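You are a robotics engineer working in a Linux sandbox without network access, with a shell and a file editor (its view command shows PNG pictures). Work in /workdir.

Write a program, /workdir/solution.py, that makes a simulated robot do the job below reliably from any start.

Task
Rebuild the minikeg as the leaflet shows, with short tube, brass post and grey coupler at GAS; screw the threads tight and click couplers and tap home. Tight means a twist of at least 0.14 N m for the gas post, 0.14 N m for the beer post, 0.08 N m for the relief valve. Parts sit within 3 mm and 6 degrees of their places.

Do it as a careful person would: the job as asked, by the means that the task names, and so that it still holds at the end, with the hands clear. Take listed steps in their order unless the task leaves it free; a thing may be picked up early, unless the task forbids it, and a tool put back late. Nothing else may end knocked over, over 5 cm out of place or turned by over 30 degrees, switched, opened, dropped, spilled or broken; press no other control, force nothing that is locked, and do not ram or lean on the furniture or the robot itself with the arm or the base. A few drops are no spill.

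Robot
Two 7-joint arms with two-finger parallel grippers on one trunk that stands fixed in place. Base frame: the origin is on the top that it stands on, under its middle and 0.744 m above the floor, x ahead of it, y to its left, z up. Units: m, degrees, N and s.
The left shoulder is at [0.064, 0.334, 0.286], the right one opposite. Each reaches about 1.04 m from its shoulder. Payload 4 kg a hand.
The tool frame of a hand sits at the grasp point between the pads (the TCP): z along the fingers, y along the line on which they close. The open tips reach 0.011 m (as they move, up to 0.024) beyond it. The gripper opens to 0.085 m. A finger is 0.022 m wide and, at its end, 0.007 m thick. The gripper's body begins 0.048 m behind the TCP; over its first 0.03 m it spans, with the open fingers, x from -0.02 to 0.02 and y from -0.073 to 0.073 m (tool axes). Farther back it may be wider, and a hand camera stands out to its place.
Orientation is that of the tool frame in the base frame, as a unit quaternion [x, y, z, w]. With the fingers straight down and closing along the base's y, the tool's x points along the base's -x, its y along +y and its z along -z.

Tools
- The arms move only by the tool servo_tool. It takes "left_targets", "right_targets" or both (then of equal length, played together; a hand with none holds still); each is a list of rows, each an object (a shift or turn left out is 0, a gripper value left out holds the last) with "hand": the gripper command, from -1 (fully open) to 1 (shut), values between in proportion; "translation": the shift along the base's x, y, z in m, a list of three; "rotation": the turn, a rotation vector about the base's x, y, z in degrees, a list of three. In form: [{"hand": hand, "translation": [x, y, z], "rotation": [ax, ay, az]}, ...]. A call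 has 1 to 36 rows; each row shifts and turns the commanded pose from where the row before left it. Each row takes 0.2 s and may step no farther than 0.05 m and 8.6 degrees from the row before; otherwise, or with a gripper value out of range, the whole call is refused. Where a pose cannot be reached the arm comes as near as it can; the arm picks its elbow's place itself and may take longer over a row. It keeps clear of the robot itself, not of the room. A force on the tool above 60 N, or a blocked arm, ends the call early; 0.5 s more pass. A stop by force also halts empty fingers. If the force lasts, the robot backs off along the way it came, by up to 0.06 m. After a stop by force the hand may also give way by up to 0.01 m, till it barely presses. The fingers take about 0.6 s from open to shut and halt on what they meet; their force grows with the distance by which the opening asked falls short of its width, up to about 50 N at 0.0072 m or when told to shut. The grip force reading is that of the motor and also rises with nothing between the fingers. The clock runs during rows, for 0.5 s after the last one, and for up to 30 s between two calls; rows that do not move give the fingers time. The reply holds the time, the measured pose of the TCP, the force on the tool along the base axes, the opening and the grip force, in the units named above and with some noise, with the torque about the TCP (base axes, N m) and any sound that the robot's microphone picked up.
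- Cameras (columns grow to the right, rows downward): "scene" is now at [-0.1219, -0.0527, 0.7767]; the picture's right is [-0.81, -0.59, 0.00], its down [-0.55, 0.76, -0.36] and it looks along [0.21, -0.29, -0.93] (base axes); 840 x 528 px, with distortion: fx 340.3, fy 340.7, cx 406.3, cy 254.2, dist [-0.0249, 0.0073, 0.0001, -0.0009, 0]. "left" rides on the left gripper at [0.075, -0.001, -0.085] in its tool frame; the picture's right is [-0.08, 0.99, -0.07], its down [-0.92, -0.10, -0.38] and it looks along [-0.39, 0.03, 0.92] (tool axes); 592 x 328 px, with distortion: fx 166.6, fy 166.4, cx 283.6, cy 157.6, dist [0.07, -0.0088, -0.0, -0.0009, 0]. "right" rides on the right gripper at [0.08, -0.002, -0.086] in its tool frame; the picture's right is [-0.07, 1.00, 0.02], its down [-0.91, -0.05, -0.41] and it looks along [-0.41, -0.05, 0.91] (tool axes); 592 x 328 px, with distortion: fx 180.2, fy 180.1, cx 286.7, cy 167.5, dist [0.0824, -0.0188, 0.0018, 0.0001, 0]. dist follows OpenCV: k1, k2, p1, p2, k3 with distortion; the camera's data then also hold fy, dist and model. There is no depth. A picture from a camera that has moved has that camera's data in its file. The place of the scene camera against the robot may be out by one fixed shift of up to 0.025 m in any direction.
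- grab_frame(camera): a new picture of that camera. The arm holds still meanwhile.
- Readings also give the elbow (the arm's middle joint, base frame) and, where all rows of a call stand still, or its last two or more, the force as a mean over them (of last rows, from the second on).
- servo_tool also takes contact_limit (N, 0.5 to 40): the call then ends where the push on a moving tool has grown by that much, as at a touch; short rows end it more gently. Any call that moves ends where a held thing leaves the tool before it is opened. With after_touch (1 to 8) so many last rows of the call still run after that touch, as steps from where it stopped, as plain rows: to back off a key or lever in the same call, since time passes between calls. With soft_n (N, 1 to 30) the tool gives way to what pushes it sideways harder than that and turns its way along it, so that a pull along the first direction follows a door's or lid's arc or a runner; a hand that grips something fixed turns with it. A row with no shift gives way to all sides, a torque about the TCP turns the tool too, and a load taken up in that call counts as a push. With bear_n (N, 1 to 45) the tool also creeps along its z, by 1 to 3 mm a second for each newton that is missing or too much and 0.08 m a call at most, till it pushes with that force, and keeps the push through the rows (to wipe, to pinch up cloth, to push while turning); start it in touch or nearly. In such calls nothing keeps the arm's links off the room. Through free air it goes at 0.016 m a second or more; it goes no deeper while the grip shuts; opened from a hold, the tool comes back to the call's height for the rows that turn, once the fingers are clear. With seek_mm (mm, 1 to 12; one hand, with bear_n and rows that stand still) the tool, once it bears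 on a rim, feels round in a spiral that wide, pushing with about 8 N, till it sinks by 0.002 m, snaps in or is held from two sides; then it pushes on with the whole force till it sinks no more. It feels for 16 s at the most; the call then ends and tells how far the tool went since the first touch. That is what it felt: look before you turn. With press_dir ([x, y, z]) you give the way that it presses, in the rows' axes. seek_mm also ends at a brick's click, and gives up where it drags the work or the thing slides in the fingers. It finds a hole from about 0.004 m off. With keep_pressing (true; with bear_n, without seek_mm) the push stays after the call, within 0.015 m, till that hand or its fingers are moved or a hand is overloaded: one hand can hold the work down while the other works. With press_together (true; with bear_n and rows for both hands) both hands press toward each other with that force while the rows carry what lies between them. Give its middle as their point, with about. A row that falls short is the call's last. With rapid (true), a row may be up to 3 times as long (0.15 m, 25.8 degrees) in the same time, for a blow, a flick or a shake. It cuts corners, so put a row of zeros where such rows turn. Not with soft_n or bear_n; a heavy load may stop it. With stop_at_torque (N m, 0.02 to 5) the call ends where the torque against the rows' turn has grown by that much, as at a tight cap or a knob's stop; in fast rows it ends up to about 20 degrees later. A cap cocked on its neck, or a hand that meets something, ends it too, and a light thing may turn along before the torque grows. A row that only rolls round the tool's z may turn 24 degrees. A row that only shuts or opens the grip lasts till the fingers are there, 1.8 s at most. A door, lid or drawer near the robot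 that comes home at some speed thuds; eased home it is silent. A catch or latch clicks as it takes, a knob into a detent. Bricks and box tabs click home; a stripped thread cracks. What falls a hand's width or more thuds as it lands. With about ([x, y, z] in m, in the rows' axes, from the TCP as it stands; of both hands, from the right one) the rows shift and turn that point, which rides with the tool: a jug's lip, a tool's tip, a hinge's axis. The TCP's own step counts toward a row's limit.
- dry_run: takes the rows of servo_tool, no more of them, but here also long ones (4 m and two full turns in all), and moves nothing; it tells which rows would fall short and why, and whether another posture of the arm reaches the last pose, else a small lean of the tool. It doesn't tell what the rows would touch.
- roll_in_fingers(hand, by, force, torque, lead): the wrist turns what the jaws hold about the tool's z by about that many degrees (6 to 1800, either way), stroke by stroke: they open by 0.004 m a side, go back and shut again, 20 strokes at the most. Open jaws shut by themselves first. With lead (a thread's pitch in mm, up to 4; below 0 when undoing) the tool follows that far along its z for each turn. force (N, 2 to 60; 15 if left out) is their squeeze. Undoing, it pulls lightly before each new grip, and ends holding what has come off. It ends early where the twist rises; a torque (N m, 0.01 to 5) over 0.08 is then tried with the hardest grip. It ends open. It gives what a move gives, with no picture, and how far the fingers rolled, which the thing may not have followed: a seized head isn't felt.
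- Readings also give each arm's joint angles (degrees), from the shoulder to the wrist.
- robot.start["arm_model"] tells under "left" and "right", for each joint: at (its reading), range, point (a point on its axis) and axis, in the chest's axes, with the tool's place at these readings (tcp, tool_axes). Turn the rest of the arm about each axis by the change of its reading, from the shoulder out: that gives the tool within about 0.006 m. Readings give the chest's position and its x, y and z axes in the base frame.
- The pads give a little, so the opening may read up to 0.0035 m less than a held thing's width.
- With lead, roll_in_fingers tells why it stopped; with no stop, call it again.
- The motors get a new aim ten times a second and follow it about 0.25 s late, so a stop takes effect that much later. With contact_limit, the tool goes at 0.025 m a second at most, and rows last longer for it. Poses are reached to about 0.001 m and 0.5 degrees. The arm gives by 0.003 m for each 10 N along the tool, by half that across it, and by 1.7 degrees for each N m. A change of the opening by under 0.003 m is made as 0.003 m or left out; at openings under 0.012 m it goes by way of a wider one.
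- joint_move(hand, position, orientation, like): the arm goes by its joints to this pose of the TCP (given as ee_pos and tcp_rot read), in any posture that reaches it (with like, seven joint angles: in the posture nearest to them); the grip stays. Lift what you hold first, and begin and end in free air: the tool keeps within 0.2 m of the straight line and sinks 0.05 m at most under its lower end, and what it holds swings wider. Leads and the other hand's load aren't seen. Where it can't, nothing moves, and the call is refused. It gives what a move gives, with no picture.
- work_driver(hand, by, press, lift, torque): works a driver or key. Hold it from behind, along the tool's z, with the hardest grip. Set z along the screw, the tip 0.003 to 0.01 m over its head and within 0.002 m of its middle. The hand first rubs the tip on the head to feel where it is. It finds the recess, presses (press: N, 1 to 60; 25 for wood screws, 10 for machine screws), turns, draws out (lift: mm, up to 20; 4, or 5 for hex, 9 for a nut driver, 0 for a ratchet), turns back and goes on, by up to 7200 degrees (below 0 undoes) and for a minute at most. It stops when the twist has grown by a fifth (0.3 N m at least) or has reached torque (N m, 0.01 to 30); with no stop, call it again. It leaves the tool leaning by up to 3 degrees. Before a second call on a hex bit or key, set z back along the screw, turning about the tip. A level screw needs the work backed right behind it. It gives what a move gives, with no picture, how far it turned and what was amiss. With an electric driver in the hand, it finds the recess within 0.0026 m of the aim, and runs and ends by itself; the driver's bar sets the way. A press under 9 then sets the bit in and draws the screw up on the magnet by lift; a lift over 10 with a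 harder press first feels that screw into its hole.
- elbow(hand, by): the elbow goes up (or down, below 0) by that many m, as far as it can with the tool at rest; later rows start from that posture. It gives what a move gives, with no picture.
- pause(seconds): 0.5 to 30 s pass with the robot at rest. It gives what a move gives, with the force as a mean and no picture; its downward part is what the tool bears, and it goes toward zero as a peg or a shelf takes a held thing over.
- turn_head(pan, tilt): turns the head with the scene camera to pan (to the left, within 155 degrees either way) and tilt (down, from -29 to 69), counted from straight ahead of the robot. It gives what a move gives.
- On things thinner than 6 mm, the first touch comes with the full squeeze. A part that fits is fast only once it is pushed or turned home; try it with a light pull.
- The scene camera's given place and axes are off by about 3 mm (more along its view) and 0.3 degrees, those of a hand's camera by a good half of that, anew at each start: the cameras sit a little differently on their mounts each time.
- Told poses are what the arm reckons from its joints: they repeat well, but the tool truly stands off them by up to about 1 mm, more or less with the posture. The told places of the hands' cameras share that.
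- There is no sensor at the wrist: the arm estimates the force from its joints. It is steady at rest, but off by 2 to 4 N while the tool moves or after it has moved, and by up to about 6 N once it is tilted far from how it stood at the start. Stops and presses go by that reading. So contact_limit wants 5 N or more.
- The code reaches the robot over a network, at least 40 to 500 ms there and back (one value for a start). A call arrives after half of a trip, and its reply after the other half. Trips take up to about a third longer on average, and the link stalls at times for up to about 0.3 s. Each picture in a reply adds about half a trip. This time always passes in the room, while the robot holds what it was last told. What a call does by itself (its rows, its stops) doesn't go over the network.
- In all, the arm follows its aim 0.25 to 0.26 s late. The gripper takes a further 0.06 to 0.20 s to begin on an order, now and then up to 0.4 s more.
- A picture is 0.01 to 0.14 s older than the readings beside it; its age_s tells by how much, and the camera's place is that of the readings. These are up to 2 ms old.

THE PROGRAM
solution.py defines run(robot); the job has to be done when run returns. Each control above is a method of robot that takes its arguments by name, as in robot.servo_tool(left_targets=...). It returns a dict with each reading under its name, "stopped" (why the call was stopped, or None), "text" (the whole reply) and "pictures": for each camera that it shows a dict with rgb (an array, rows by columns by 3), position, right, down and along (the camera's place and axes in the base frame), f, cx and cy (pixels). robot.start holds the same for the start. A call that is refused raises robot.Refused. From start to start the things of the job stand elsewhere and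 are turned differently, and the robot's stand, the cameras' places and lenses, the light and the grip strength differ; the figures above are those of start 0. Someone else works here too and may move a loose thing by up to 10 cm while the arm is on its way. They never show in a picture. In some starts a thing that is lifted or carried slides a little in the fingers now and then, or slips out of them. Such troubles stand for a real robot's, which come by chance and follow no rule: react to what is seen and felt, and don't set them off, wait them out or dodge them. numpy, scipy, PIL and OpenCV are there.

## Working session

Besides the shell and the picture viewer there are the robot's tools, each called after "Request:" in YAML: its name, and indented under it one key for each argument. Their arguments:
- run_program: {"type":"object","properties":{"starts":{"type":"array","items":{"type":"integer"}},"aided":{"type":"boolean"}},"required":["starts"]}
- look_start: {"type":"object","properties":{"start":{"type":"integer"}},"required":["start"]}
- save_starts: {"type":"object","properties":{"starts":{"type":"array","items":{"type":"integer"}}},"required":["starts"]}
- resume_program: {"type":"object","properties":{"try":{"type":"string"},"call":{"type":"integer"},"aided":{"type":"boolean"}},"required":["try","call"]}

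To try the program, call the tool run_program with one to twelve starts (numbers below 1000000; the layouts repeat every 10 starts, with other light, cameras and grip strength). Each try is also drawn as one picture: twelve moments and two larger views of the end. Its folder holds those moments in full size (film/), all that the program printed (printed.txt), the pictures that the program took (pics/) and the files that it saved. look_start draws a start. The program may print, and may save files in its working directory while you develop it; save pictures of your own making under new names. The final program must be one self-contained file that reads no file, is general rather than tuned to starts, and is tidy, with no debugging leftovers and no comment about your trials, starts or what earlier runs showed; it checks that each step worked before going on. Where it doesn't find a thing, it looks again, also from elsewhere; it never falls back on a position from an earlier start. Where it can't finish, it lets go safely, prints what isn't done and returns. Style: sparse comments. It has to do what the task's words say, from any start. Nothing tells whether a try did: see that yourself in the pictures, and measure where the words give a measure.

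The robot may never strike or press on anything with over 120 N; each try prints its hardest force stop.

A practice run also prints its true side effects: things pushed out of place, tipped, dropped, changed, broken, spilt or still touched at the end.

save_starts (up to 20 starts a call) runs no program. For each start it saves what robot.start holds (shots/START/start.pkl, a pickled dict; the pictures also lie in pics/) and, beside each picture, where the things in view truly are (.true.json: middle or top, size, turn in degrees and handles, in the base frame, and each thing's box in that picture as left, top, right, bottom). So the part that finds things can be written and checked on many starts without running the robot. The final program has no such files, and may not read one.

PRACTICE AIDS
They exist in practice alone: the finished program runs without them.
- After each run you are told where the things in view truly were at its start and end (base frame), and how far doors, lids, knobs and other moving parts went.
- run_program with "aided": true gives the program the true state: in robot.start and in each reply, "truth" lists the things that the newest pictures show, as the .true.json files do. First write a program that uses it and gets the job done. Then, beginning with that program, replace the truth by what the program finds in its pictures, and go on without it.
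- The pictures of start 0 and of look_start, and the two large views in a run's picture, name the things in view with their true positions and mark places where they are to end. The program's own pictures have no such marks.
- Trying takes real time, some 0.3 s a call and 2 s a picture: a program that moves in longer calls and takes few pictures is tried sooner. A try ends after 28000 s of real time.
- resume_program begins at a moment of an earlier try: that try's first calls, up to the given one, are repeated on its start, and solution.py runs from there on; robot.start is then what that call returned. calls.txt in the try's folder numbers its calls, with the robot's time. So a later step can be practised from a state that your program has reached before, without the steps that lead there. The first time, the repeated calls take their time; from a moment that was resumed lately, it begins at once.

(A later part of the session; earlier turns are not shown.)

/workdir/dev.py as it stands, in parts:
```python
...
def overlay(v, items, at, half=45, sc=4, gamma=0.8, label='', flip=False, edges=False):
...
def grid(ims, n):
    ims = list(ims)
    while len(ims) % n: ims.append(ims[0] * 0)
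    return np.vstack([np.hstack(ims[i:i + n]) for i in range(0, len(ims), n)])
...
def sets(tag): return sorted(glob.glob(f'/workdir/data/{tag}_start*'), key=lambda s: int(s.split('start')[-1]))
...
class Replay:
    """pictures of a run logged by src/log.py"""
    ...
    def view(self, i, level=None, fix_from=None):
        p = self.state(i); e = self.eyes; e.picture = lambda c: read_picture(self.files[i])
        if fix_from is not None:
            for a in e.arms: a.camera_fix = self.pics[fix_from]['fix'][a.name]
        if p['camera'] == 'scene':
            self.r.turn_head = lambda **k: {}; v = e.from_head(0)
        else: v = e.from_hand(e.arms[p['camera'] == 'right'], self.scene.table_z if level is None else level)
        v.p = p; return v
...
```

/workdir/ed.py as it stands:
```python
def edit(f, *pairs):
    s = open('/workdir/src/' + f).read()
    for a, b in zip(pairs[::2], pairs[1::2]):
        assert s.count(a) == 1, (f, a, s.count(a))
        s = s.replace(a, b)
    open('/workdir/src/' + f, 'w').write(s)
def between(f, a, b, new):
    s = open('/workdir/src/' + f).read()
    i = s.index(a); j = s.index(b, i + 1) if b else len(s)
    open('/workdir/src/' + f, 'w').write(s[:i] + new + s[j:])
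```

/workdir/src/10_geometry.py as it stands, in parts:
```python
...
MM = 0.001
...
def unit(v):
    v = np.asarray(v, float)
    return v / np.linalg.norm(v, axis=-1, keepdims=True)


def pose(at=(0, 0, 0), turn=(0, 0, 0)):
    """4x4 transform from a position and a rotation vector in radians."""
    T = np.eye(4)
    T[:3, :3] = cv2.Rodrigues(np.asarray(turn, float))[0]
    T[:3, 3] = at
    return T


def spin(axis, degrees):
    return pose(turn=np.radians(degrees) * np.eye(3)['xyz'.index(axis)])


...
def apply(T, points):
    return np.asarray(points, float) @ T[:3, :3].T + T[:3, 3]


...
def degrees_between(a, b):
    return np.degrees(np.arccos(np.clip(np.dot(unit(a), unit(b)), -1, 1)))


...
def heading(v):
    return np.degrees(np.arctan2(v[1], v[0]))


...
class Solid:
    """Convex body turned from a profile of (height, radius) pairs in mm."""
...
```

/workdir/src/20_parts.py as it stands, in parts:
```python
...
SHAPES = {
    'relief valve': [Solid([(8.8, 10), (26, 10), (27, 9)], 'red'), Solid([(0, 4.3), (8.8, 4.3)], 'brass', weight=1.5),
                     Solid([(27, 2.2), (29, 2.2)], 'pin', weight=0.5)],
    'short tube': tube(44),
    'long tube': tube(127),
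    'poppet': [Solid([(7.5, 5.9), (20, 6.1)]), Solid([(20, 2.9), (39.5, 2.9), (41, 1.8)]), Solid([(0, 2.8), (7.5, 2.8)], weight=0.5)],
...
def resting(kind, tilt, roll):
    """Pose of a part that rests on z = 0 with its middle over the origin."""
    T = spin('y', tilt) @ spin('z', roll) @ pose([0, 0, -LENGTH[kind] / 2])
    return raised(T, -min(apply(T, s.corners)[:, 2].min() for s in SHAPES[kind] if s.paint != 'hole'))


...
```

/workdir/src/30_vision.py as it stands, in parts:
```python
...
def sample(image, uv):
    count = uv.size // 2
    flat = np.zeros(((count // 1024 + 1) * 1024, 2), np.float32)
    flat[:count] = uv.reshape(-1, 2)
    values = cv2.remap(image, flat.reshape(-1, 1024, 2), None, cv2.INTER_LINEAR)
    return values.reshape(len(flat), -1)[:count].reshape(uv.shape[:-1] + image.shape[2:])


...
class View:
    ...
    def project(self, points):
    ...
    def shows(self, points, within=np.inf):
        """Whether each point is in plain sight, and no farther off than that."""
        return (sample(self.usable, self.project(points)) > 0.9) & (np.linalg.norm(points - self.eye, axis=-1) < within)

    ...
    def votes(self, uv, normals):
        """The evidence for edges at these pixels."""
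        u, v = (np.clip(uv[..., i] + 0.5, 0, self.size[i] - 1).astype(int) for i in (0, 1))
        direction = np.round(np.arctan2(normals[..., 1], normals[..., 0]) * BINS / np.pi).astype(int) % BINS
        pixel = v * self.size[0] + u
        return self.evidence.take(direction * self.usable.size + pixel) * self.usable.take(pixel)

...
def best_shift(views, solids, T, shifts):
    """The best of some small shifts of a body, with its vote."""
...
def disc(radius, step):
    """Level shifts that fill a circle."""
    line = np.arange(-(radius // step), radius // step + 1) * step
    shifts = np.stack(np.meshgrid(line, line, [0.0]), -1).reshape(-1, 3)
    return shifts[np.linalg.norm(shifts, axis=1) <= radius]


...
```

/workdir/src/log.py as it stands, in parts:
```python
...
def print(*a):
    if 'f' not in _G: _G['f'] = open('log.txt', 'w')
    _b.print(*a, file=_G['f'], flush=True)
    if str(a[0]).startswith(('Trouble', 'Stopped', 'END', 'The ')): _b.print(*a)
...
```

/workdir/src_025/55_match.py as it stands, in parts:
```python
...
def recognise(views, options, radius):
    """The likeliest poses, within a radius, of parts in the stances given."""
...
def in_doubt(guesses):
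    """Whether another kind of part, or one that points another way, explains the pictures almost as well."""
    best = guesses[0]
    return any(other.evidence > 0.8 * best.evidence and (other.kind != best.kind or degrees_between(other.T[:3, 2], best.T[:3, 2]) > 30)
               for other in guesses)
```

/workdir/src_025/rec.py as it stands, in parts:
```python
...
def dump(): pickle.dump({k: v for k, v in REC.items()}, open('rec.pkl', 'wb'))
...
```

```bash
cd /workdir && cat > t35.py <<'E'
from dev import *
# collect close-ups of lying poppets
out=[]
for run in sets('020')+sets('023')+sets('024')+sets('025')+sets('026'):
    if not os.path.exists(run+'/rec.pkl'): continue
    try: R=Replay(run)
    except Exception as e: print(run,e); continue
    for i,p in enumerate(R.pics):
        if p['camera']=='scene' or not p['truth'] or p['scene'][1] is None: continue
        for t in p['truth']:
            if t['name']=='poppet' and 60<t['tilt']<120:
                d=json.load(open(R.files[i][:-4]+'.json')); dist=np.linalg.norm(np.array(d['position'])-t['centre'])
                if dist<0.22 and not any(p['load'].values()): out.append((run,i,p['tag'],round(dist,3),round(d['f']/dist/1000,2),t))
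for o in out: print(o[:5],o[5]['centre'],o[5]['yaw'],o[5]['tilt'])
print(out[0][5])
pickle.dump(out,open('lying.pkl','wb'))
E
python t35.py | cut -c1-170 | sed 's/data\///; s/advance\///; s/np.float64//g' | awk 'NR%2==0' | head -90
```

```text
('/workdir/020_start43', 47, 'search/examine', (0.165), (1.12)) [0.162, 0.225, 0.005] 93.0 90
('/workdir/020_start43', 49, 'search/examine', (0.16), (1.15)) [0.162, 0.225, 0.005] 93.0 90
('/workdir/020_start43', 51, 'search/examine', (0.19), (0.97)) [0.162, 0.225, 0.005] 93.0 90
('/workdir/020_start43', 59, 'search/examine', (0.192), (0.96)) [0.162, 0.225, 0.005] 93.0 90
('/workdir/020_start43', 61, 'pick/confirm', (0.192), (0.96)) [0.162, 0.225, 0.005] 93.0 90
('/workdir/023_start43', 45, 'search/examine', (0.219), (0.84)) [0.162, 0.225, 0.005] 93.0 90
('/workdir/023_start43', 47, 'search/examine', (0.156), (1.18)) [0.162, 0.225, 0.005] 93.0 90
('/workdir/023_start43', 49, 'search/examine', (0.154), (1.2)) [0.162, 0.225, 0.005] 93.0 90
('/workdir/023_start43', 52, 'pick/confirm', (0.192), (0.95)) [0.162, 0.225, 0.005] 93.0 90
('/workdir/023_start43', 93, 'pick/confirm', (0.192), (0.96)) [0.162, 0.225, 0.005] 93.0 90
('/workdir/024_start53', 46, 'search/examine', (0.155), (1.19)) [0.162, 0.225, 0.005] 93.0 90
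('/workdir/024_start53', 49, 'search/examine', (0.171), (1.08)) [0.193, 0.285, 0.005] 68.0 90
('/workdir/024_start53', 54, 'search/examine', (0.153), (1.2)) [0.193, 0.285, 0.005] 68.0 90
('/workdir/024_start53', 56, 'search/examine', (0.19), (0.97)) [0.193, 0.285, 0.005] 68.0 90
('/workdir/025_start64', 117, 'search/examine', (0.192), (0.74)) [0.406, -0.578, 0.002] 13.0 90
('/workdir/025_start64', 119, 'pick/confirm', (0.197), (0.72)) [0.406, -0.578, 0.002] 13.0 90
('/workdir/025_start64', 122, 'search/examine', (0.181), (0.78)) [0.372, -0.515, 0.002] 55.0 90
('/workdir/025_start64', 126, 'search/examine', (0.189), (0.75)) [0.372, -0.515, 0.002] 55.0 90
('/workdir/025_start64', 128, 'search/examine', (0.189), (0.75)) [0.372, -0.515, 0.002] 55.0 90
('/workdir/025_start64', 135, 'search/examine', (0.189), (0.75)) [0.379, -0.508, 0.002] 46.0 90
('/workdir/025_start64', 137, 'search/examine', (0.151), (0.94)) [0.379, -0.508, 0.002] 46.0 90
('/workdir/025_start64', 139, 'pick/confirm', (0.188), (0.75)) [0.379, -0.508, 0.002] 46.0 90
('/workdir/025_start65', 90, 'search/examine', (0.193), (0.76)) [0.276, -0.499, 0.004] -70.0 90
('/workdir/025_start65', 92, 'search/examine', (0.189), (0.77)) [0.276, -0.499, 0.004] -70.0 90
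('/workdir/025_start65', 94, 'pick/confirm', (0.194), (0.75)) [0.276, -0.499, 0.004] -70.0 90
('/workdir/025_start67', 94, 'search/examine', (0.196), (0.77)) [0.345, -0.563, 0.003] -81.0 90
('/workdir/025_start67', 98, 'search/examine', (0.204), (0.74)) [0.28, -0.588, 0.003] 129.0 90
('/workdir/025_start67', 103, 'search/examine', (0.19), (0.8)) [0.28, -0.588, 0.003] 129.0 90
('/workdir/025_start67', 105, 'search/examine', (0.188), (0.81)) [0.28, -0.588, 0.003] 129.0 90
('/workdir/025_start68', 151, 'search/examine', (0.192), (1.09)) [0.398, -0.376, 0.003] 128.0 90
('/workdir/025_start68', 153, 'search/examine', (0.187), (1.12)) [0.398, -0.376, 0.003] 128.0 90
('/workdir/025_start68', 159, 'search/examine', (0.201), (1.04)) [0.417, -0.409, 0.003] 121.0 90
('/workdir/025_start68', 161, 'search/examine', (0.191), (1.09)) [0.417, -0.409, 0.003] 121.0 90
('/workdir/025_start68', 163, 'search/examine', (0.183), (1.14)) [0.417, -0.409, 0.003] 121.0 90
('/workdir/025_start68', 173, 'pick/confirm', (0.189), (1.1)) [0.417, -0.409, 0.003] 121.0 90
('/workdir/026_start70', 100, 'search/sweep', (0.163), (1.37)) [0.288, -0.275, 0.142] -131.0 90
('/workdir/026_start70', 115, 'search/examine', (0.191), (0.84)) [0.288, -0.275, 0.142] -131.0 90
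('/workdir/026_start70', 117, 'search/examine', (0.201), (0.79)) [0.288, -0.275, 0.142] -131.0 90
('/workdir/026_start70', 151, 'devclose', (0.159), (1.41)) [0.288, -0.275, 0.142] -131.0 90
('/workdir/026_start70', 153, 'devclose', (0.16), (1.4)) [0.288, -0.275, 0.142] -131.0 90
('/workdir/026_start70', 174, 'audit', (0.171), (1.31)) [0.288, -0.275, 0.142] -131.0 90
('/workdir/026_start70', 214, 'search/examine', (0.212), (1.06)) [0.288, -0.275, 0.142] -131.0 90
('/workdir/026_start72', 76, 'search/examine', (0.218), (0.81)) [0.221, -0.01, 0.002] 85.0 90
('/workdir/026_start72', 79, 'search/examine', (0.209), (0.85)) [0.221, -0.01, 0.002] 85.0 90
('/workdir/026_start72', 85, 'search/examine', (0.189), (0.94)) [0.221, -0.01, 0.002] 85.0 90
('/workdir/026_start72', 87, 'search/examine', (0.149), (1.3)) [0.221, -0.01, 0.002] 85.0 90
('/workdir/026_start72', 90, 'search/examine', (0.182), (1.07)) [0.221, -0.01, 0.002] 85.0 90
('/workdir/026_start72', 107, 'search/examine', (0.189), (0.94)) [0.231, -0.184, 0.002] -4.0 90
('/workdir/026_start72', 109, 'devclose', (0.195), (1.0)) [0.231, -0.184, 0.002] -4.0 90
('/workdir/026_start72', 111, 'devclose', (0.195), (0.91)) [0.231, -0.184, 0.002] -4.0 90
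('/workdir/026_start72', 114, 'search/examine', (0.154), (1.26)) [0.321, -0.13, 0.001] -34.0 90
('/workdir/026_start72', 116, 'search/examine', (0.154), (1.15)) [0.321, -0.13, 0.001] -34.0 90
('/workdir/026_start72', 118, 'pick/confirm', (0.191), (1.02)) [0.321, -0.13, 0.001] -34.0 90
('/workdir/026_start73', 43, 'search/examine', (0.19), (1.01)) [0.162, 0.225, 0.005] 93.0 90
('/workdir/026_start73', 46, 'search/examine', (0.184), (1.05)) [0.162, 0.225, 0.005] 93.0 90
('/workdir/026_start73', 49, 'search/examine', (0.154), (1.25)) [0.162, 0.225, 0.005] 93.0 90
('/workdir/026_start73', 51, 'search/examine', (0.153), (1.26)) [0.162, 0.225, 0.005] 93.0 90
('/workdir/026_start73', 54, 'search/examine', (0.146), (1.32)) [0.162, 0.225, 0.005] 93.0 90
('/workdir/026_start73', 67, 'search/examine', (0.148), (1.3)) [0.162, 0.225, 0.005] 93.0 90
('/workdir/026_start73', 72, 'search/examine', (0.208), (0.92)) [0.162, 0.225, 0.005] 93.0 90
('/workdir/026_start73', 74, 'search/examine', (0.199), (0.97)) [0.162, 0.225, 0.005] 93.0 90
('/workdir/026_start73', 76, 'search/examine', (0.209), (0.92)) [0.162, 0.225, 0.005] 93.0 90
('/workdir/026_start73', 102, 'search/examine', (0.153), (1.26)) [0.162, 0.225, 0.005] 93.0 90
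('/workdir/026_start73', 104, 'search/examine', (0.155), (1.24)) [0.162, 0.225, 0.005] 93.0 90
('/workdir/026_start73', 112, 'search/examine', (0.217), (0.79)) [0.162, 0.225, 0.005] 93.0 90
('/workdir/026_start73', 114, 'search/examine', (0.192), (1.0)) [0.162, 0.225, 0.005] 93.0 90
('/workdir/026_start73', 116, 'pick/confirm', (0.202), (0.95)) [0.162, 0.225, 0.005] 93.0 90
('/workdir/026_start73', 200, 'search/examine', (0.188), (0.91)) [0.269, -0.256, 0.005] -12.0 98
('/workdir/026_start73', 202, 'search/examine', (0.188), (0.91)) [0.269, -0.256, 0.005] -12.0 98
('/workdir/026_start73', 210, 'devclose', (0.16), (1.07)) [0.269, -0.256, 0.005] -12.0 98
('/workdir/026_start73', 212, 'devclose', (0.16), (1.07)) [0.269, -0.256, 0.005] -12.0 98
('/workdir/026_start73', 218, 'audit', (0.208), (0.93)) [0.226, -0.059, 0.149] -145.0 90
('/workdir/026_start73', 220, 'search/examine', (0.173), (1.11)) [0.226, -0.059, 0.149] -145.0 90
('/workdir/026_start73', 222, 'search/sweep', (0.194), (0.99)) [0.226, -0.059, 0.149] -145.0 90
('/workdir/026_start73', 226, 'pick/confirm', (0.181), (0.94)) [0.269, -0.256, 0.005] -12.0 98
('/workdir/026_start73', 234, 'search/examine', (0.188), (0.91)) [0.226, -0.059, 0.149] -145.0 90
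('/workdir/026_start73', 236, 'search/examine', (0.152), (1.13)) [0.226, -0.059, 0.149] -145.0 90
('/workdir/026_start73', 238, 'audit', (0.179), (0.95)) [0.226, -0.059, 0.149] -145.0 90
('/workdir/026_start73', 240, 'search/examine', (0.187), (0.91)) [0.226, -0.059, 0.149] -145.0 90
('/workdir/026_start73', 242, 'search/examine', (0.15), (1.14)) [0.226, -0.059, 0.149] -145.0 90
('/workdir/026_start73', 245, 'audit', (0.174), (0.98)) [0.226, -0.059, 0.149] -145.0 90
('/workdir/026_start73', 247, 'search/examine', (0.151), (1.13)) [0.226, -0.059, 0.149] -145.0 90
('/workdir/026_start73', 249, 'search/examine', (0.186), (0.92)) [0.226, -0.059, 0.149] -145.0 90
('/workdir/026_start73', 251, 'search/examine', (0.169), (1.01)) [0.226, -0.059, 0.149] -145.0 90
('/workdir/026_start73', 253, 'search/examine', (0.181), (0.94)) [0.226, -0.059, 0.149] -145.0 90
('/workdir/026_start73', 257, 'search/sweep', (0.217), (0.79)) [0.226, -0.059, 0.149] -145.0 90
('/workdir/026_start73', 260, 'audit', (0.203), (0.84)) [0.226, -0.059, 0.149] -145.0 90
('/workdir/026_start73', 262, 'search/examine', (0.151), (1.13)) [0.226, -0.059, 0.149] -145.0 90
('/workdir/026_start73', 264, 'search/examine', (0.187), (0.91)) [0.226, -0.059, 0.149] -145.0 90
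('/workdir/026_start73', 267, 'pick/confirm', (0.208), (0.82)) [0.226, -0.059, 0.149] -145.0 90
```

```bash
cd /workdir && cat > t36.py <<'E'
from dev import *
# rectified crops of lying poppets
D=pickle.load(open('lying.pkl','rb')); print(D[0][5])
D=[d for d in D if d[4]>1.12]
L=[];R=None;seen=Counter()
for run,i,tag,dist,sc,t in D:
    key=(run,tuple(t['centre'])); seen[key]+=1
    if seen[key]>3: continue
    if R is None or R.run!=run: R=Replay(run)
    v=R.view(i)
    F=pose(t['centre'])@spin('z',t['yaw'])
    g=np.stack(np.meshgrid(np.arange(-30,30,.2),np.arange(-30,30,.2),[0.]),-1)[:,:,0]*MM
    uv=v.project(apply(F,g)).astype(np.float32)
    im=cv2.remap(v.rgb[...,::-1].copy(),uv,None,cv2.INTER_CUBIC).clip(0,255).astype(np.uint8)
    cv2.putText(im,f"{run[-2:]} {i} {t['yaw']}",(3,14),0,.45,(0,255,255),1); L.append(im)
cv2.imwrite('v/a.png',grid(L,6))
E
python t36.py
```

```text
{'name': 'poppet', 'centre': [0.162, 0.225, 0.005], 'size': [0.012, 0.012, 0.041], 'yaw': 93.0, 'tilt': 90, 'foot_top_z': [-0.002, 0.012]}
```

View /workdir/v/a.png

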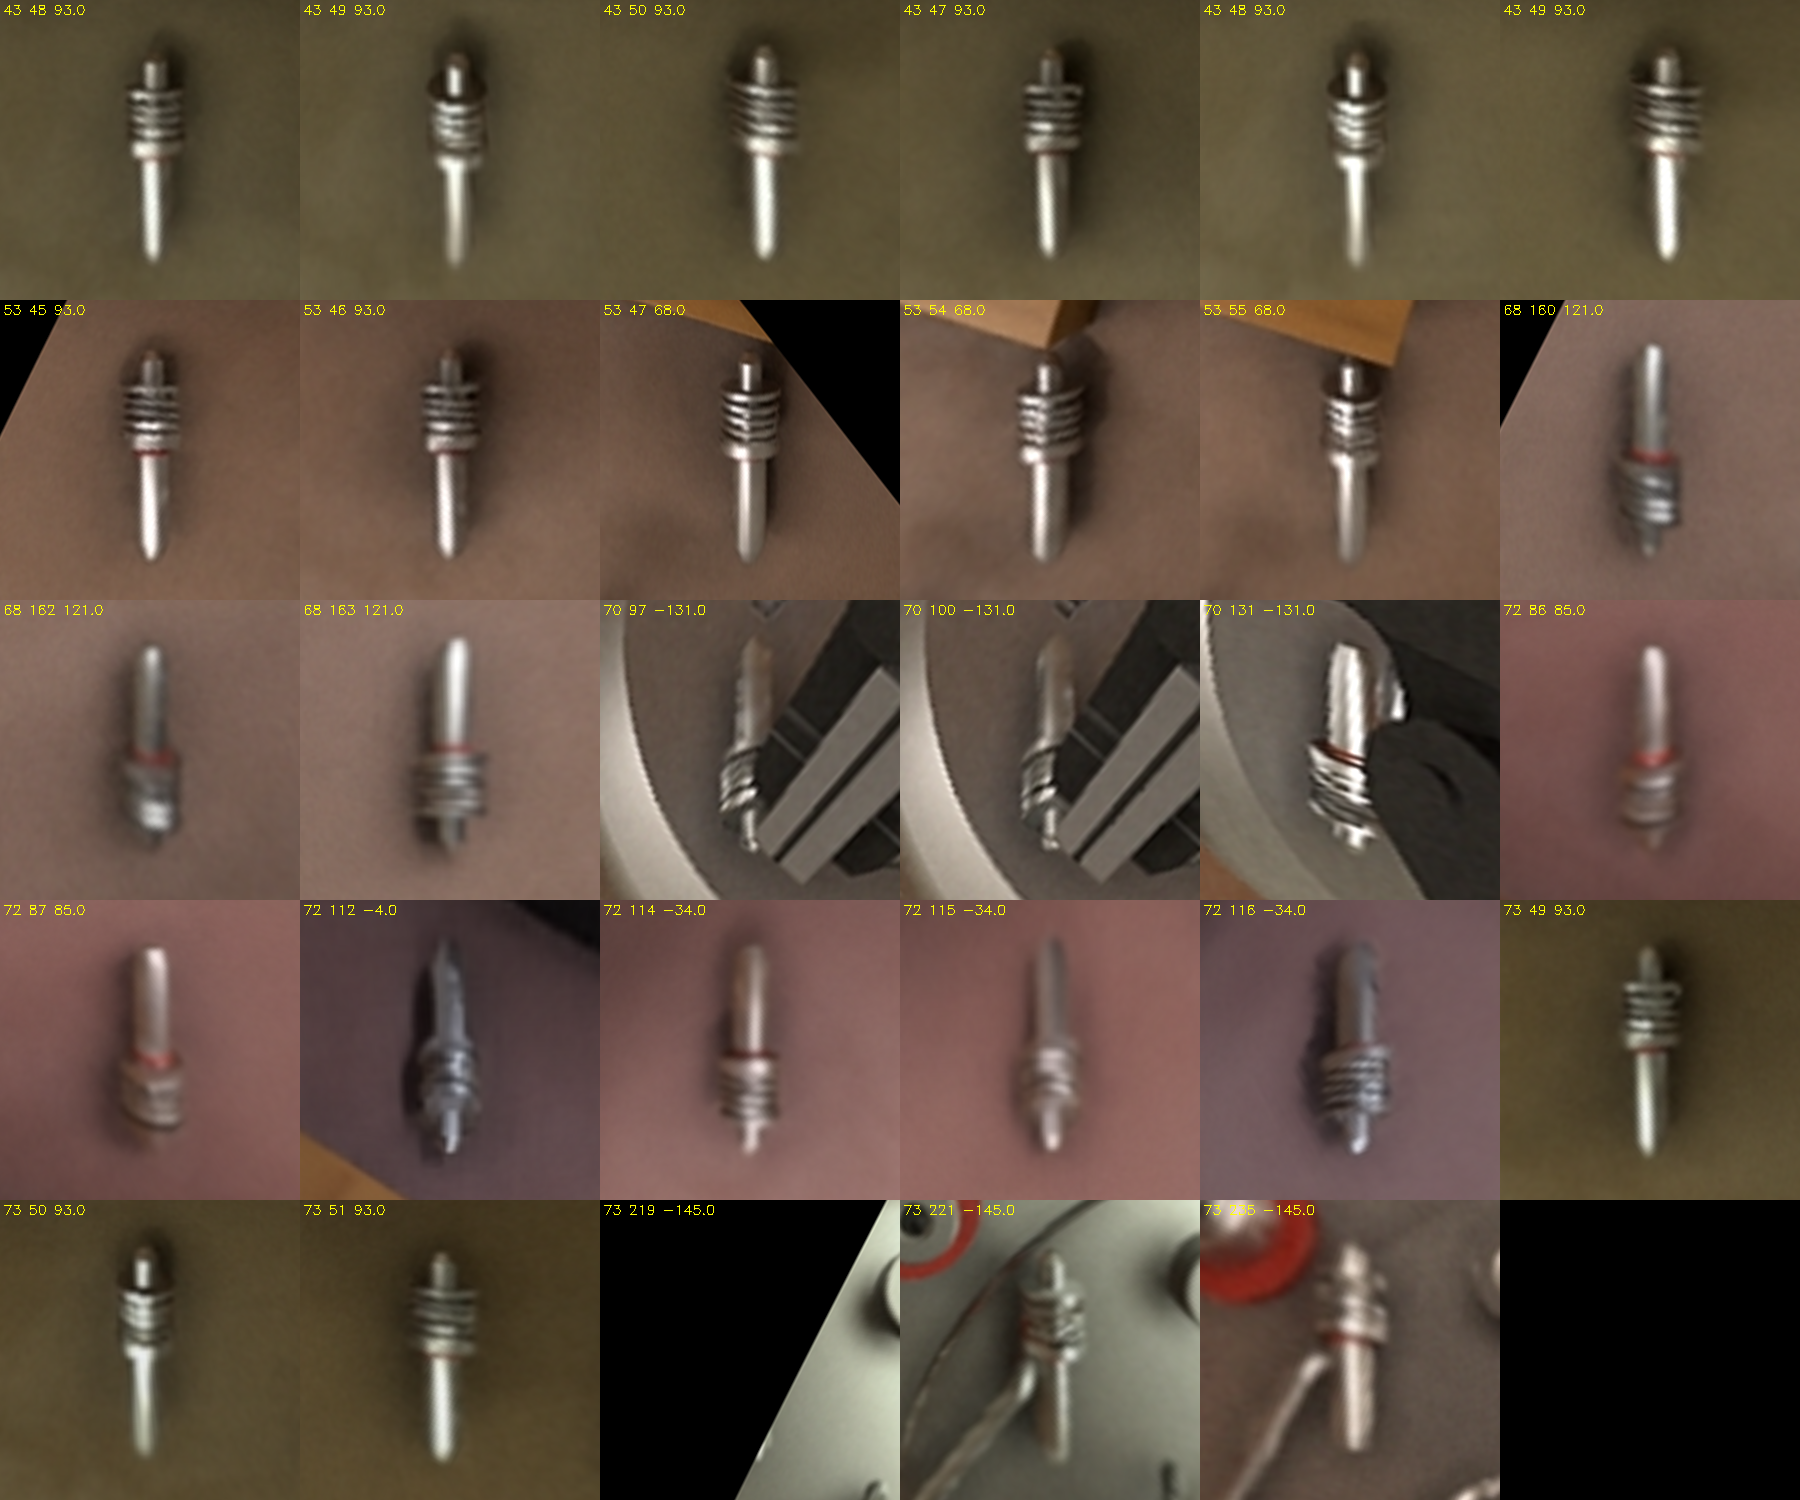

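```bash
cd /workdir && cat > t37.py <<'E'
from dev import *
# groups of lying-poppet close-ups with the true pose; mean edge evidence
D=pickle.load(open('lying.pkl','rb')); G={}
for d in D:
    if d[2].endswith(('examine','devclose')) and d[5]['tilt']==90: G.setdefault((d[0],tuple(d[5]['centre']),d[5]['yaw']),[]).append(d[1])
R=None; out=[]
g=np.stack(np.meshgrid(np.arange(-12,12,.2),[0.],np.arange(-5,46,.2)),-1)[0].transpose(1,0,2)[...,[1,0,2]]*MM
acc=np.zeros((3,)+g.shape[:2]); n=0
for (run,c,yaw),idx in G.items():
    if R is None or R.run!=run: R=Replay(run)
    c=np.array(c); V=[(i,R.view(i,c[2])) for i in idx[:12]]
    V=[(i,v) for i,v in V if v.shows(c+disc(.022,.007)).all()]
    if not V: continue
    Ts=[pose(c)@spin('z',yaw+s)@spin('y',90)@pose([0,0,-.0205]) for s in (90,-90)]
    T=max((best_shift([v for _,v in V],SHAPES['poppet'],T,disc(.001,.0005))[0],k) for k,T in enumerate(Ts))[1]; T=Ts[T]
    out.append((run,T,[i for i,_ in V])); print(run[-11:],c,len(V),round(heading(T[:3,2])-yaw)%360)
    for i,v in V[:5]:
        P=apply(T,g); uv=v.project(P)
        for k,ax in enumerate((2,1)):
            al=v.project(P+1e-4*T[:3,ax])-uv; acc[k]+=v.votes(uv,unit(al[...,::-1]*[1,-1]))
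        acc[2]+=sample(v.rgb,uv).mean(-1)/255; n+=1
pickle.dump(out,open('lying_sets.pkl','wb'))
acc/=n
im=np.hstack([cv2.resize(((a+.3*(k<2))/(1 if k<2 else .8)*255).clip(0,255).astype(np.uint8)[::-1],None,fx=3,fy=3) for k,a in enumerate(acc)]); cv2.imwrite('v/a.png',cv2.applyColorMap(im,cv2.COLORMAP_JET))
print(acc[0][::10,30:91:3].round(1)); print(acc[1][::5,60].round(2))
E
python t37.py
```

```text
020_start43 [0.16 0.23 0.01] 6 90
023_start43 [0.16 0.23 0.01] 5 90
024_start53 [0.16 0.23 0.01] 2 90
024_start53 [0.19 0.28 0.01] 3 90
025_start64 [ 0.41 -0.58  0.  ] 2 90
025_start64 [ 0.37 -0.52  0.  ] 6 90
025_start64 [ 0.38 -0.51  0.  ] 4 90
025_start65 [ 0.28 -0.5   0.  ] 4 270
025_start67 [ 0.34 -0.56  0.  ] 2 270
025_start67 [ 0.28 -0.59  0.  ] 5 90
025_start68 [ 0.4  -0.38  0.  ] 4 270
025_start68 [ 0.42 -0.41  0.  ] 6 270
026_start72 [ 0.22 -0.01  0.  ] 5 270
026_start72 [ 0.23 -0.18  0.  ] 4 270
026_start72 [ 0.32 -0.13  0.  ] 4 270
026_start73 [0.16 0.23 0.01] 6 90
026_start79 [ 0.34 -0.64  0.  ] 4 270
[[-0.2 -0.2 -0.2 -0.2 -0.2 -0.2 -0.2 -0.2 -0.2 -0.2 -0.2 -0.2 -0.2 -0.2 -0.2 -0.2 -0.2 -0.2 -0.2 -0.2 -0.2]
 [-0.2 -0.2 -0.2 -0.2 -0.2 -0.2 -0.2 -0.2 -0.2 -0.2 -0.2 -0.2 -0.2 -0.2 -0.2 -0.2 -0.2 -0.2 -0.2 -0.2 -0.2]
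 [-0.2 -0.2 -0.2 -0.2 -0.2 -0.1 -0.1 -0.1 -0.  -0.  -0.  -0.  -0.  -0.1 -0.1 -0.1 -0.1 -0.2 -0.2 -0.2 -0.2]
 [-0.1 -0.1 -0.1 -0.1 -0.   0.   0.1  0.2  0.3  0.3  0.3  0.3  0.2  0.2  0.2  0.1  0.  -0.1 -0.1 -0.1 -0.1]
 [-0.1 -0.1 -0.1 -0.   0.1  0.2  0.3  0.4  0.4  0.4  0.4  0.4  0.4  0.4  0.3  0.2  0.1  0.  -0.  -0.1 -0.1]
 [-0.  -0.  -0.   0.   0.1  0.2  0.3  0.4  0.4  0.4  0.4  0.4  0.4  0.4  0.3  0.2  0.1  0.1  0.  -0.  -0. ]
 [ 0.1  0.1  0.1  0.1  0.1  0.2  0.3  0.3  0.3  0.3  0.3  0.3  0.3  0.3  0.2  0.2  0.1  0.1  0.1  0.1  0. ]
 [ 0.1  0.2  0.2  0.2  0.2  0.2  0.2  0.2  0.2  0.3  0.3  0.3  0.3  0.2  0.2  0.2  0.2  0.2  0.2  0.2  0.1]
 [ 0.1  0.2  0.2  0.2  0.2  0.1  0.2  0.2  0.2  0.2  0.2  0.2  0.2  0.2  0.2  0.2  0.2  0.3  0.2  0.2  0.2]
 [ 0.2  0.2  0.2  0.2  0.2  0.1  0.1  0.2  0.2  0.3  0.2  0.2  0.2  0.2  0.2  0.2  0.2  0.2  0.2  0.2  0.1]
 [ 0.1  0.2  0.2  0.2  0.2  0.1  0.1  0.2  0.2  0.2  0.2  0.2  0.2  0.1  0.2  0.2  0.2  0.2  0.2  0.2  0.1]
 [ 0.2  0.2  0.2  0.1  0.1  0.1  0.1  0.1  0.1  0.2  0.2  0.1  0.1  0.1  0.2  0.2  0.2  0.2  0.2  0.1  0.1]
 [ 0.1  0.1  0.1  0.1  0.   0.1  0.1  0.1  0.1  0.2  0.2  0.1  0.1  0.1  0.1  0.2  0.2  0.2  0.2  0.2  0.1]
 [ 0.1  0.1  0.   0.1  0.1  0.2  0.2  0.2  0.2  0.2  0.2  0.2  0.2  0.2  0.2  0.2  0.2  0.2  0.2  0.1  0. ]
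 [ 0.1  0.   0.   0.1  0.2  0.3  0.3  0.3  0.3  0.3  0.3  0.3  0.3  0.3  0.3  0.3  0.3  0.2  0.1  0.  -0. ]
 [ 0.1  0.   0.   0.1  0.2  0.3  0.3  0.3  0.3  0.3  0.4  0.4  0.3  0.3  0.4  0.3  0.2  0.1  0.  -0.  -0.1]
 [ 0.   0.   0.   0.1  0.2  0.3  0.3  0.3  0.3  0.4  0.4  0.4  0.4  0.3  0.3  0.3  0.2  0.1  0.  -0.  -0.1]
 [ 0.   0.   0.   0.1  0.2  0.3  0.3  0.3  0.3  0.4  0.4  0.4  0.4  0.4  0.4  0.3  0.2  0.1  0.  -0.  -0.1]
 [ 0.   0.   0.   0.1  0.2  0.3  0.3  0.3  0.3  0.4  0.4  0.4  0.4  0.4  0.4  0.3  0.2  0.1  0.  -0.1 -0. ]
 [ 0.   0.   0.   0.1  0.2  0.3  0.3  0.3  0.4  0.4  0.4  0.4  0.4  0.4  0.3  0.3  0.2  0.1  0.  -0.  -0.1]
 [-0.   0.   0.   0.1  0.2  0.3  0.3  0.3  0.4  0.4  0.4  0.4  0.4  0.4  0.4  0.3  0.2  0.1  0.  -0.1 -0.1]
 [-0.  -0.   0.   0.1  0.2  0.3  0.3  0.3  0.4  0.4  0.4  0.4  0.4  0.4  0.4  0.3  0.2  0.  -0.  -0.1 -0.1]
 [-0.1 -0.1 -0.   0.   0.1  0.2  0.2  0.3  0.4  0.4  0.4  0.4  0.4  0.4  0.3  0.2  0.1 -0.  -0.1 -0.1 -0.1]
 [-0.1 -0.1 -0.1 -0.   0.   0.1  0.1  0.2  0.2  0.2  0.2  0.2  0.2  0.2  0.2  0.1  0.  -0.1 -0.1 -0.2 -0.2]
 [-0.2 -0.2 -0.2 -0.1 -0.1 -0.1 -0.1 -0.1 -0.1 -0.1 -0.1 -0.1 -0.1 -0.1 -0.1 -0.1 -0.1 -0.2 -0.2 -0.2 -0.2]
 [-0.2 -0.2 -0.2 -0.2 -0.2 -0.2 -0.2 -0.2 -0.2 -0.2 -0.2 -0.2 -0.2 -0.2 -0.2 -0.2 -0.2 -0.2 -0.2 -0.2 -0.2]]
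[-0.15 -0.1  -0.03  0.07  0.16  0.2   0.16  0.1   0.06 -0.01 -0.06 -0.02  0.04  0.07  0.09  0.08  0.05  0.02  0.01  0.03  0.05  0.1   0.16  0.19  0.19  0.19  0.12  0.04
 -0.09 -0.15 -0.18 -0.19 -0.19 -0.19 -0.18 -0.18 -0.18 -0.18 -0.19 -0.19 -0.19 -0.19 -0.18 -0.16 -0.08  0.1   0.32  0.32  0.19  0.04 -0.08]
```

View /workdir/v/a.png

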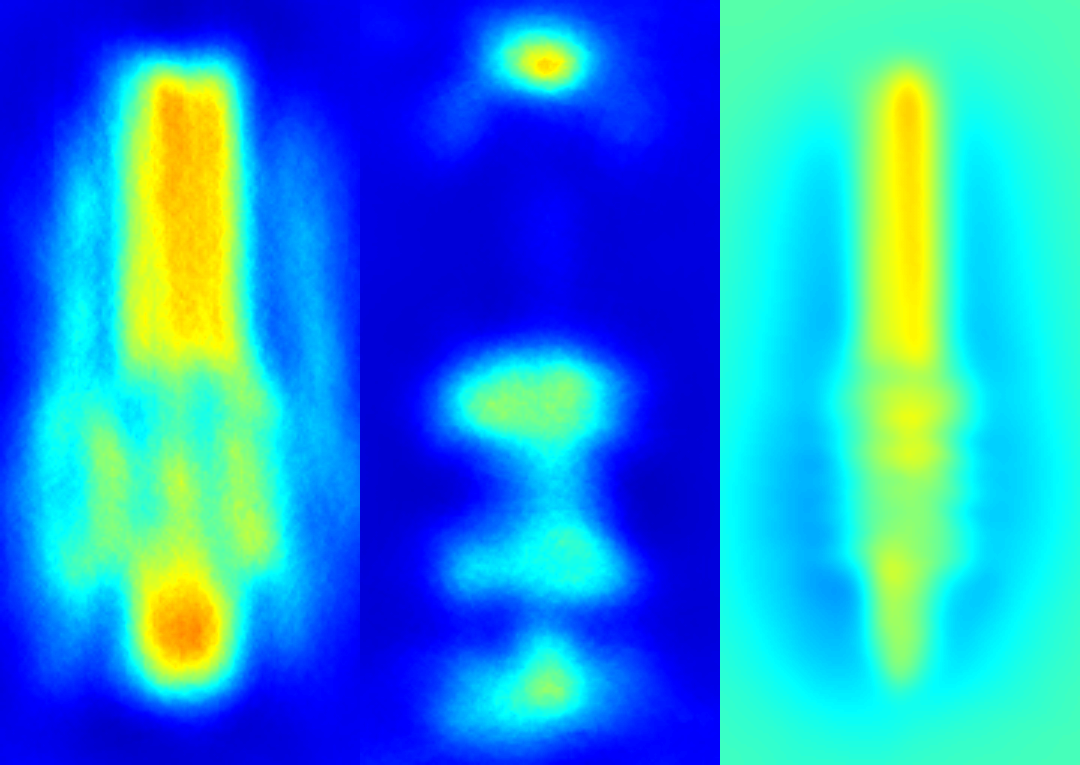

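```bash
cd /workdir && cat > t38.py <<'E'
from dev import *
S=pickle.load(open('lying_sets.pkl','rb')); R=None; W=[]
for run,T,idx in S:
    if R is None or R.run!=run: R=Replay(run)
    V=[R.view(i,T[2,3]) for i in idx]
    for k in range(0,len(V)-1,2): W.append((run[-2:],idx[k],T,V[k:k+2],R.scene.table_z))
print(len(W))
ORIG=SHAPES['poppet']
def look(rs,rf,rb,z0,z1,wb,wf,top=41):
    return [Solid([(z0,rb),(z1,rb)],weight=wb),Solid([(z1,rs),(top-1,rs),(top,rs*.7)]),Solid([(0.3,rf),(z0,rf)],weight=wf)]
class P(Part):
    @property
    def solids(self): return LOOK
def test(name):
    sh=[];er=[];ev=[];bad=0;ra=[]
    for r,i,T,V,z in W:
        mid=apply(T,[0,0,.0205])
        opts=[(P('poppet',pose([*mid[:2],z])@resting('poppet',90,0)),360)]
        G=recognise(V,opts,.012); g=G[0]
        e=np.linalg.norm(g.middle-mid)*1000; ok=e<3.5 and degrees_between(g.T[:3,2],T[:3,2])<10
        bad+=not ok
        if ok: sh.append(g.share); er.append(e); ev.append(g.evidence); ra.append(in_doubt(G))
    print(name,'bad',bad,'share',np.percentile(sh,[0,10,50]).round(2),'ev',np.percentile(ev,[0,10,50]).round(),'err',np.percentile(er,[50,90]).round(1),'doubt',sum(ra),flush=True)
if __name__=='__main__':
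    L=eval(sys.argv[1])
    for a in L:
        LOOK=look(*a) if a else ORIG; test(a)
E
(timeout 560 python t38.py "[(),(2,1.8,5.5,7.5,20,1,1),(2,1.8,5,7.5,20,1,1),(2,1.8,4.5,7.5,20,1,1),(2,1.8,4,7.5,20,1,1)]" > o0.txt &
timeout 560 python t38.py "[(1.7,1.6,5,7.5,20,1,1),(2.3,2,5,7.5,20,1,1),(2,1.8,5,8.5,20,1,1),(2,1.8,5,7.5,21,1,1),(2,1.8,5,7.5,20,.5,1)]" > o1.txt; wait); cat o0.txt o1.txt
```

```text
34
() bad 13 share [0.35 0.4  0.49] ev [24. 38. 51.] err [1.2 2.8] doubt 3
(2, 1.8, 5.5, 7.5, 20, 1, 1) bad 3 share [0.43 0.45 0.52] ev [40. 53. 61.] err [1.4 2. ] doubt 3
(2, 1.8, 5, 7.5, 20, 1, 1) bad 2 share [0.42 0.46 0.52] ev [33. 50. 60.] err [1.4 2.2] doubt 3
(2, 1.8, 4.5, 7.5, 20, 1, 1) bad 2 share [0.43 0.47 0.52] ev [32. 46. 61.] err [1.5 2.1] doubt 4
(2, 1.8, 4, 7.5, 20, 1, 1) bad 3 share [0.43 0.48 0.51] ev [33. 53. 60.] err [1.5 1.9] doubt 5
34
(1.7, 1.6, 5, 7.5, 20, 1, 1) bad 4 share [0.46 0.48 0.55] ev [42. 51. 69.] err [1.5 2.1] doubt 2
(2.3, 2, 5, 7.5, 20, 1, 1) bad 3 share [0.39 0.42 0.47] ev [36. 44. 53.] err [1.3 2.1] doubt 8
(2, 1.8, 5, 8.5, 20, 1, 1) bad 1 share [0.44 0.46 0.51] ev [35. 50. 60.] err [1.5 2.1] doubt 5
(2, 1.8, 5, 7.5, 21, 1, 1) bad 4 share [0.4  0.45 0.51] ev [27. 49. 57.] err [1.5 2.2] doubt 4
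(2, 1.8, 5, 7.5, 20, 0.5, 1) bad 2 share [0.46 0.49 0.56] ev [32. 46. 55.] err [1.5 2.1] doubt 4
```

```bash
cd /workdir && python - <<'E'
from ed import *
edit('t38.py',"def look(rs,rf,rb,z0,z1,wb,wf,top=41):\n    return [","def look(rs,rf,rb,z0,z1,wb,wf,top=41,ring=0,cap=0):\n    return [Solid([(z1,ring),(z1+1.5,ring)])]*(ring>0)+[Solid([(top-.5,rs),(top+.1,rs*.9)],weight=cap)]*(cap>0)+[")
edit('t38.py',"        bad+=not ok\n","        bad+=not ok\n        if not ok: print('  ',r,i,round(e,1),round(degrees_between(g.T[:3,2],T[:3,2])),round(g.share,2),in_doubt(G),end=';')\n")
E
(timeout 560 python t38.py "[(1.9,1.7,5,8.5,20,.7,1),(1.9,1.7,5,8.5,20,.7,1,41,4),(1.9,1.7,5,8.5,19,.7,1,41,4),(1.9,1.7,5,8.5,20,.7,1,41,0,2),(1.9,1.7,5,8.5,20,.7,1.5)]" > o0.txt 2>&1 &
timeout 560 python t38.py "[(1.9,1.7,5,9.5,20,.7,1),(1.9,1.7,5,8.5,19,.7,1),(1.9,1.7,5.4,8.5,20,.7,1),(1.9,1.4,5,8.5,20,.7,1),(1.9,1.7,5,8.5,20,.7,1,41.5)]" > o1.txt 2>&1; wait); cat o0.txt o1.txt | grep -v -i -e warn -e "return v"
```

```text
34
(1.9, 1.7, 5, 8.5, 20, 0.7, 1) bad 1 share [0.45 0.48 0.55] ev [33. 44. 59.] err [1.5 2.2] doubt 4
Traceback (most recent call last):
  File "/workdir/t38.py", line 27, in <module>
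    LOOK=look(*a) if a else ORIG; test(a)
         ~~~~^^^^
TypeError: look() takes from 7 to 8 positional arguments but 9 were given
34
(1.9, 1.7, 5, 9.5, 20, 0.7, 1) bad 2 share [0.45 0.49 0.55] ev [34. 49. 60.] err [1.5 2.2] doubt 4
(1.9, 1.7, 5, 8.5, 19, 0.7, 1) bad 1 share [0.45 0.51 0.56] ev [34. 45. 62.] err [1.6 2. ] doubt 3
(1.9, 1.7, 5.4, 8.5, 20, 0.7, 1) bad 3 share [0.44 0.48 0.55] ev [33. 44. 62.] err [1.5 2.2] doubt 2
(1.9, 1.4, 5, 8.5, 20, 0.7, 1) bad 2 share [0.45 0.49 0.56] ev [33. 50. 60.] err [1.5 2.2] doubt 5
(1.9, 1.7, 5, 8.5, 20, 0.7, 1, 41.5) bad 1 share [0.45 0.48 0.56] ev [33. 44. 61.] err [1.6 2.2] doubt 5Traceback (most recent call last):
  File "<stdin>", line 2, in <module>
  File "/workdir/ed.py", line 2, in edit
    s = open('/workdir/src/' + f).read()
        ~~~~^^^^^^^^^^^^^^^^^^^^^
FileNotFoundError: [Errno 2] No such file or directory: '/workdir/src/t38.py'
```

```bash
cd /workdir && cat > t39.py <<'E'
from dev import *
# lying / leaning tubes in close-ups
out={}
for run in sets('020')+sets('023')+sets('024')+sets('025')+sets('026'):
    if not os.path.exists(run+'/rec.pkl'): continue
    R=Replay(run)
    for i,p in enumerate(R.pics):
        if p['camera']=='scene' or not p['truth'] or p['scene'][1] is None or not p['tag'].endswith(('examine','devclose')): continue
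        for t in p['truth']:
            if 'tube' in t['name'] and t['tilt']>15:
                d=json.load(open(R.files[i][:-4]+'.json')); dist=np.linalg.norm(np.array(d['position'])-t['centre'])
                if dist<0.25 and not any(p['load'].values()) and R.view(i).shows(np.array([t['centre']]))[0]: out.setdefault((run,t['name'],tuple(t['centre']),t['yaw'],t['tilt']),[]).append(i)
L=[];R=None
for k,idx in out.items():
    print(k[0][-11:],k[1:],idx)
    if R is None or R.run!=k[0]: R=Replay(k[0])
    for i in idx[:3]: L.append(overlay(R.view(i),[],k[2],85,1.5,.8,f'{k[0][-2:]} {i}'))
pickle.dump(out,open('tubes.pkl','wb')); cv2.imwrite('v/a.png',grid(L,7))
E
python t39.py
```

```text
025_start64 ('long dip tube', (0.193, -0.125, 0.002), 7.0, 89) [155, 156, 157, 160, 161, 163]
025_start64 ('long dip tube', (0.179, -0.126, 0.002), -5.0, 89) [164, 165, 166, 167]
025_start64 ('long dip tube', (0.357, -0.075, 0.002), -7.0, 89) [170, 171, 172, 173]
026_start70 ('short dip tube', (0.355, -0.315, 0.002), -164.0, 86) [65, 66, 67]
026_start76 ('long dip tube', (0.268, -0.092, 0.001), -69.0, 89) [91, 92, 93]
026_start79 ('long dip tube', (0.264, -0.1, 0.025), 168.0, 111) [256, 257, 258, 259, 264, 265, 266, 267, 271, 293, 295, 296, 303, 304, 334, 335, 336, 337, 338, 339, 340, 351, 355, 362, 373, 377]
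```

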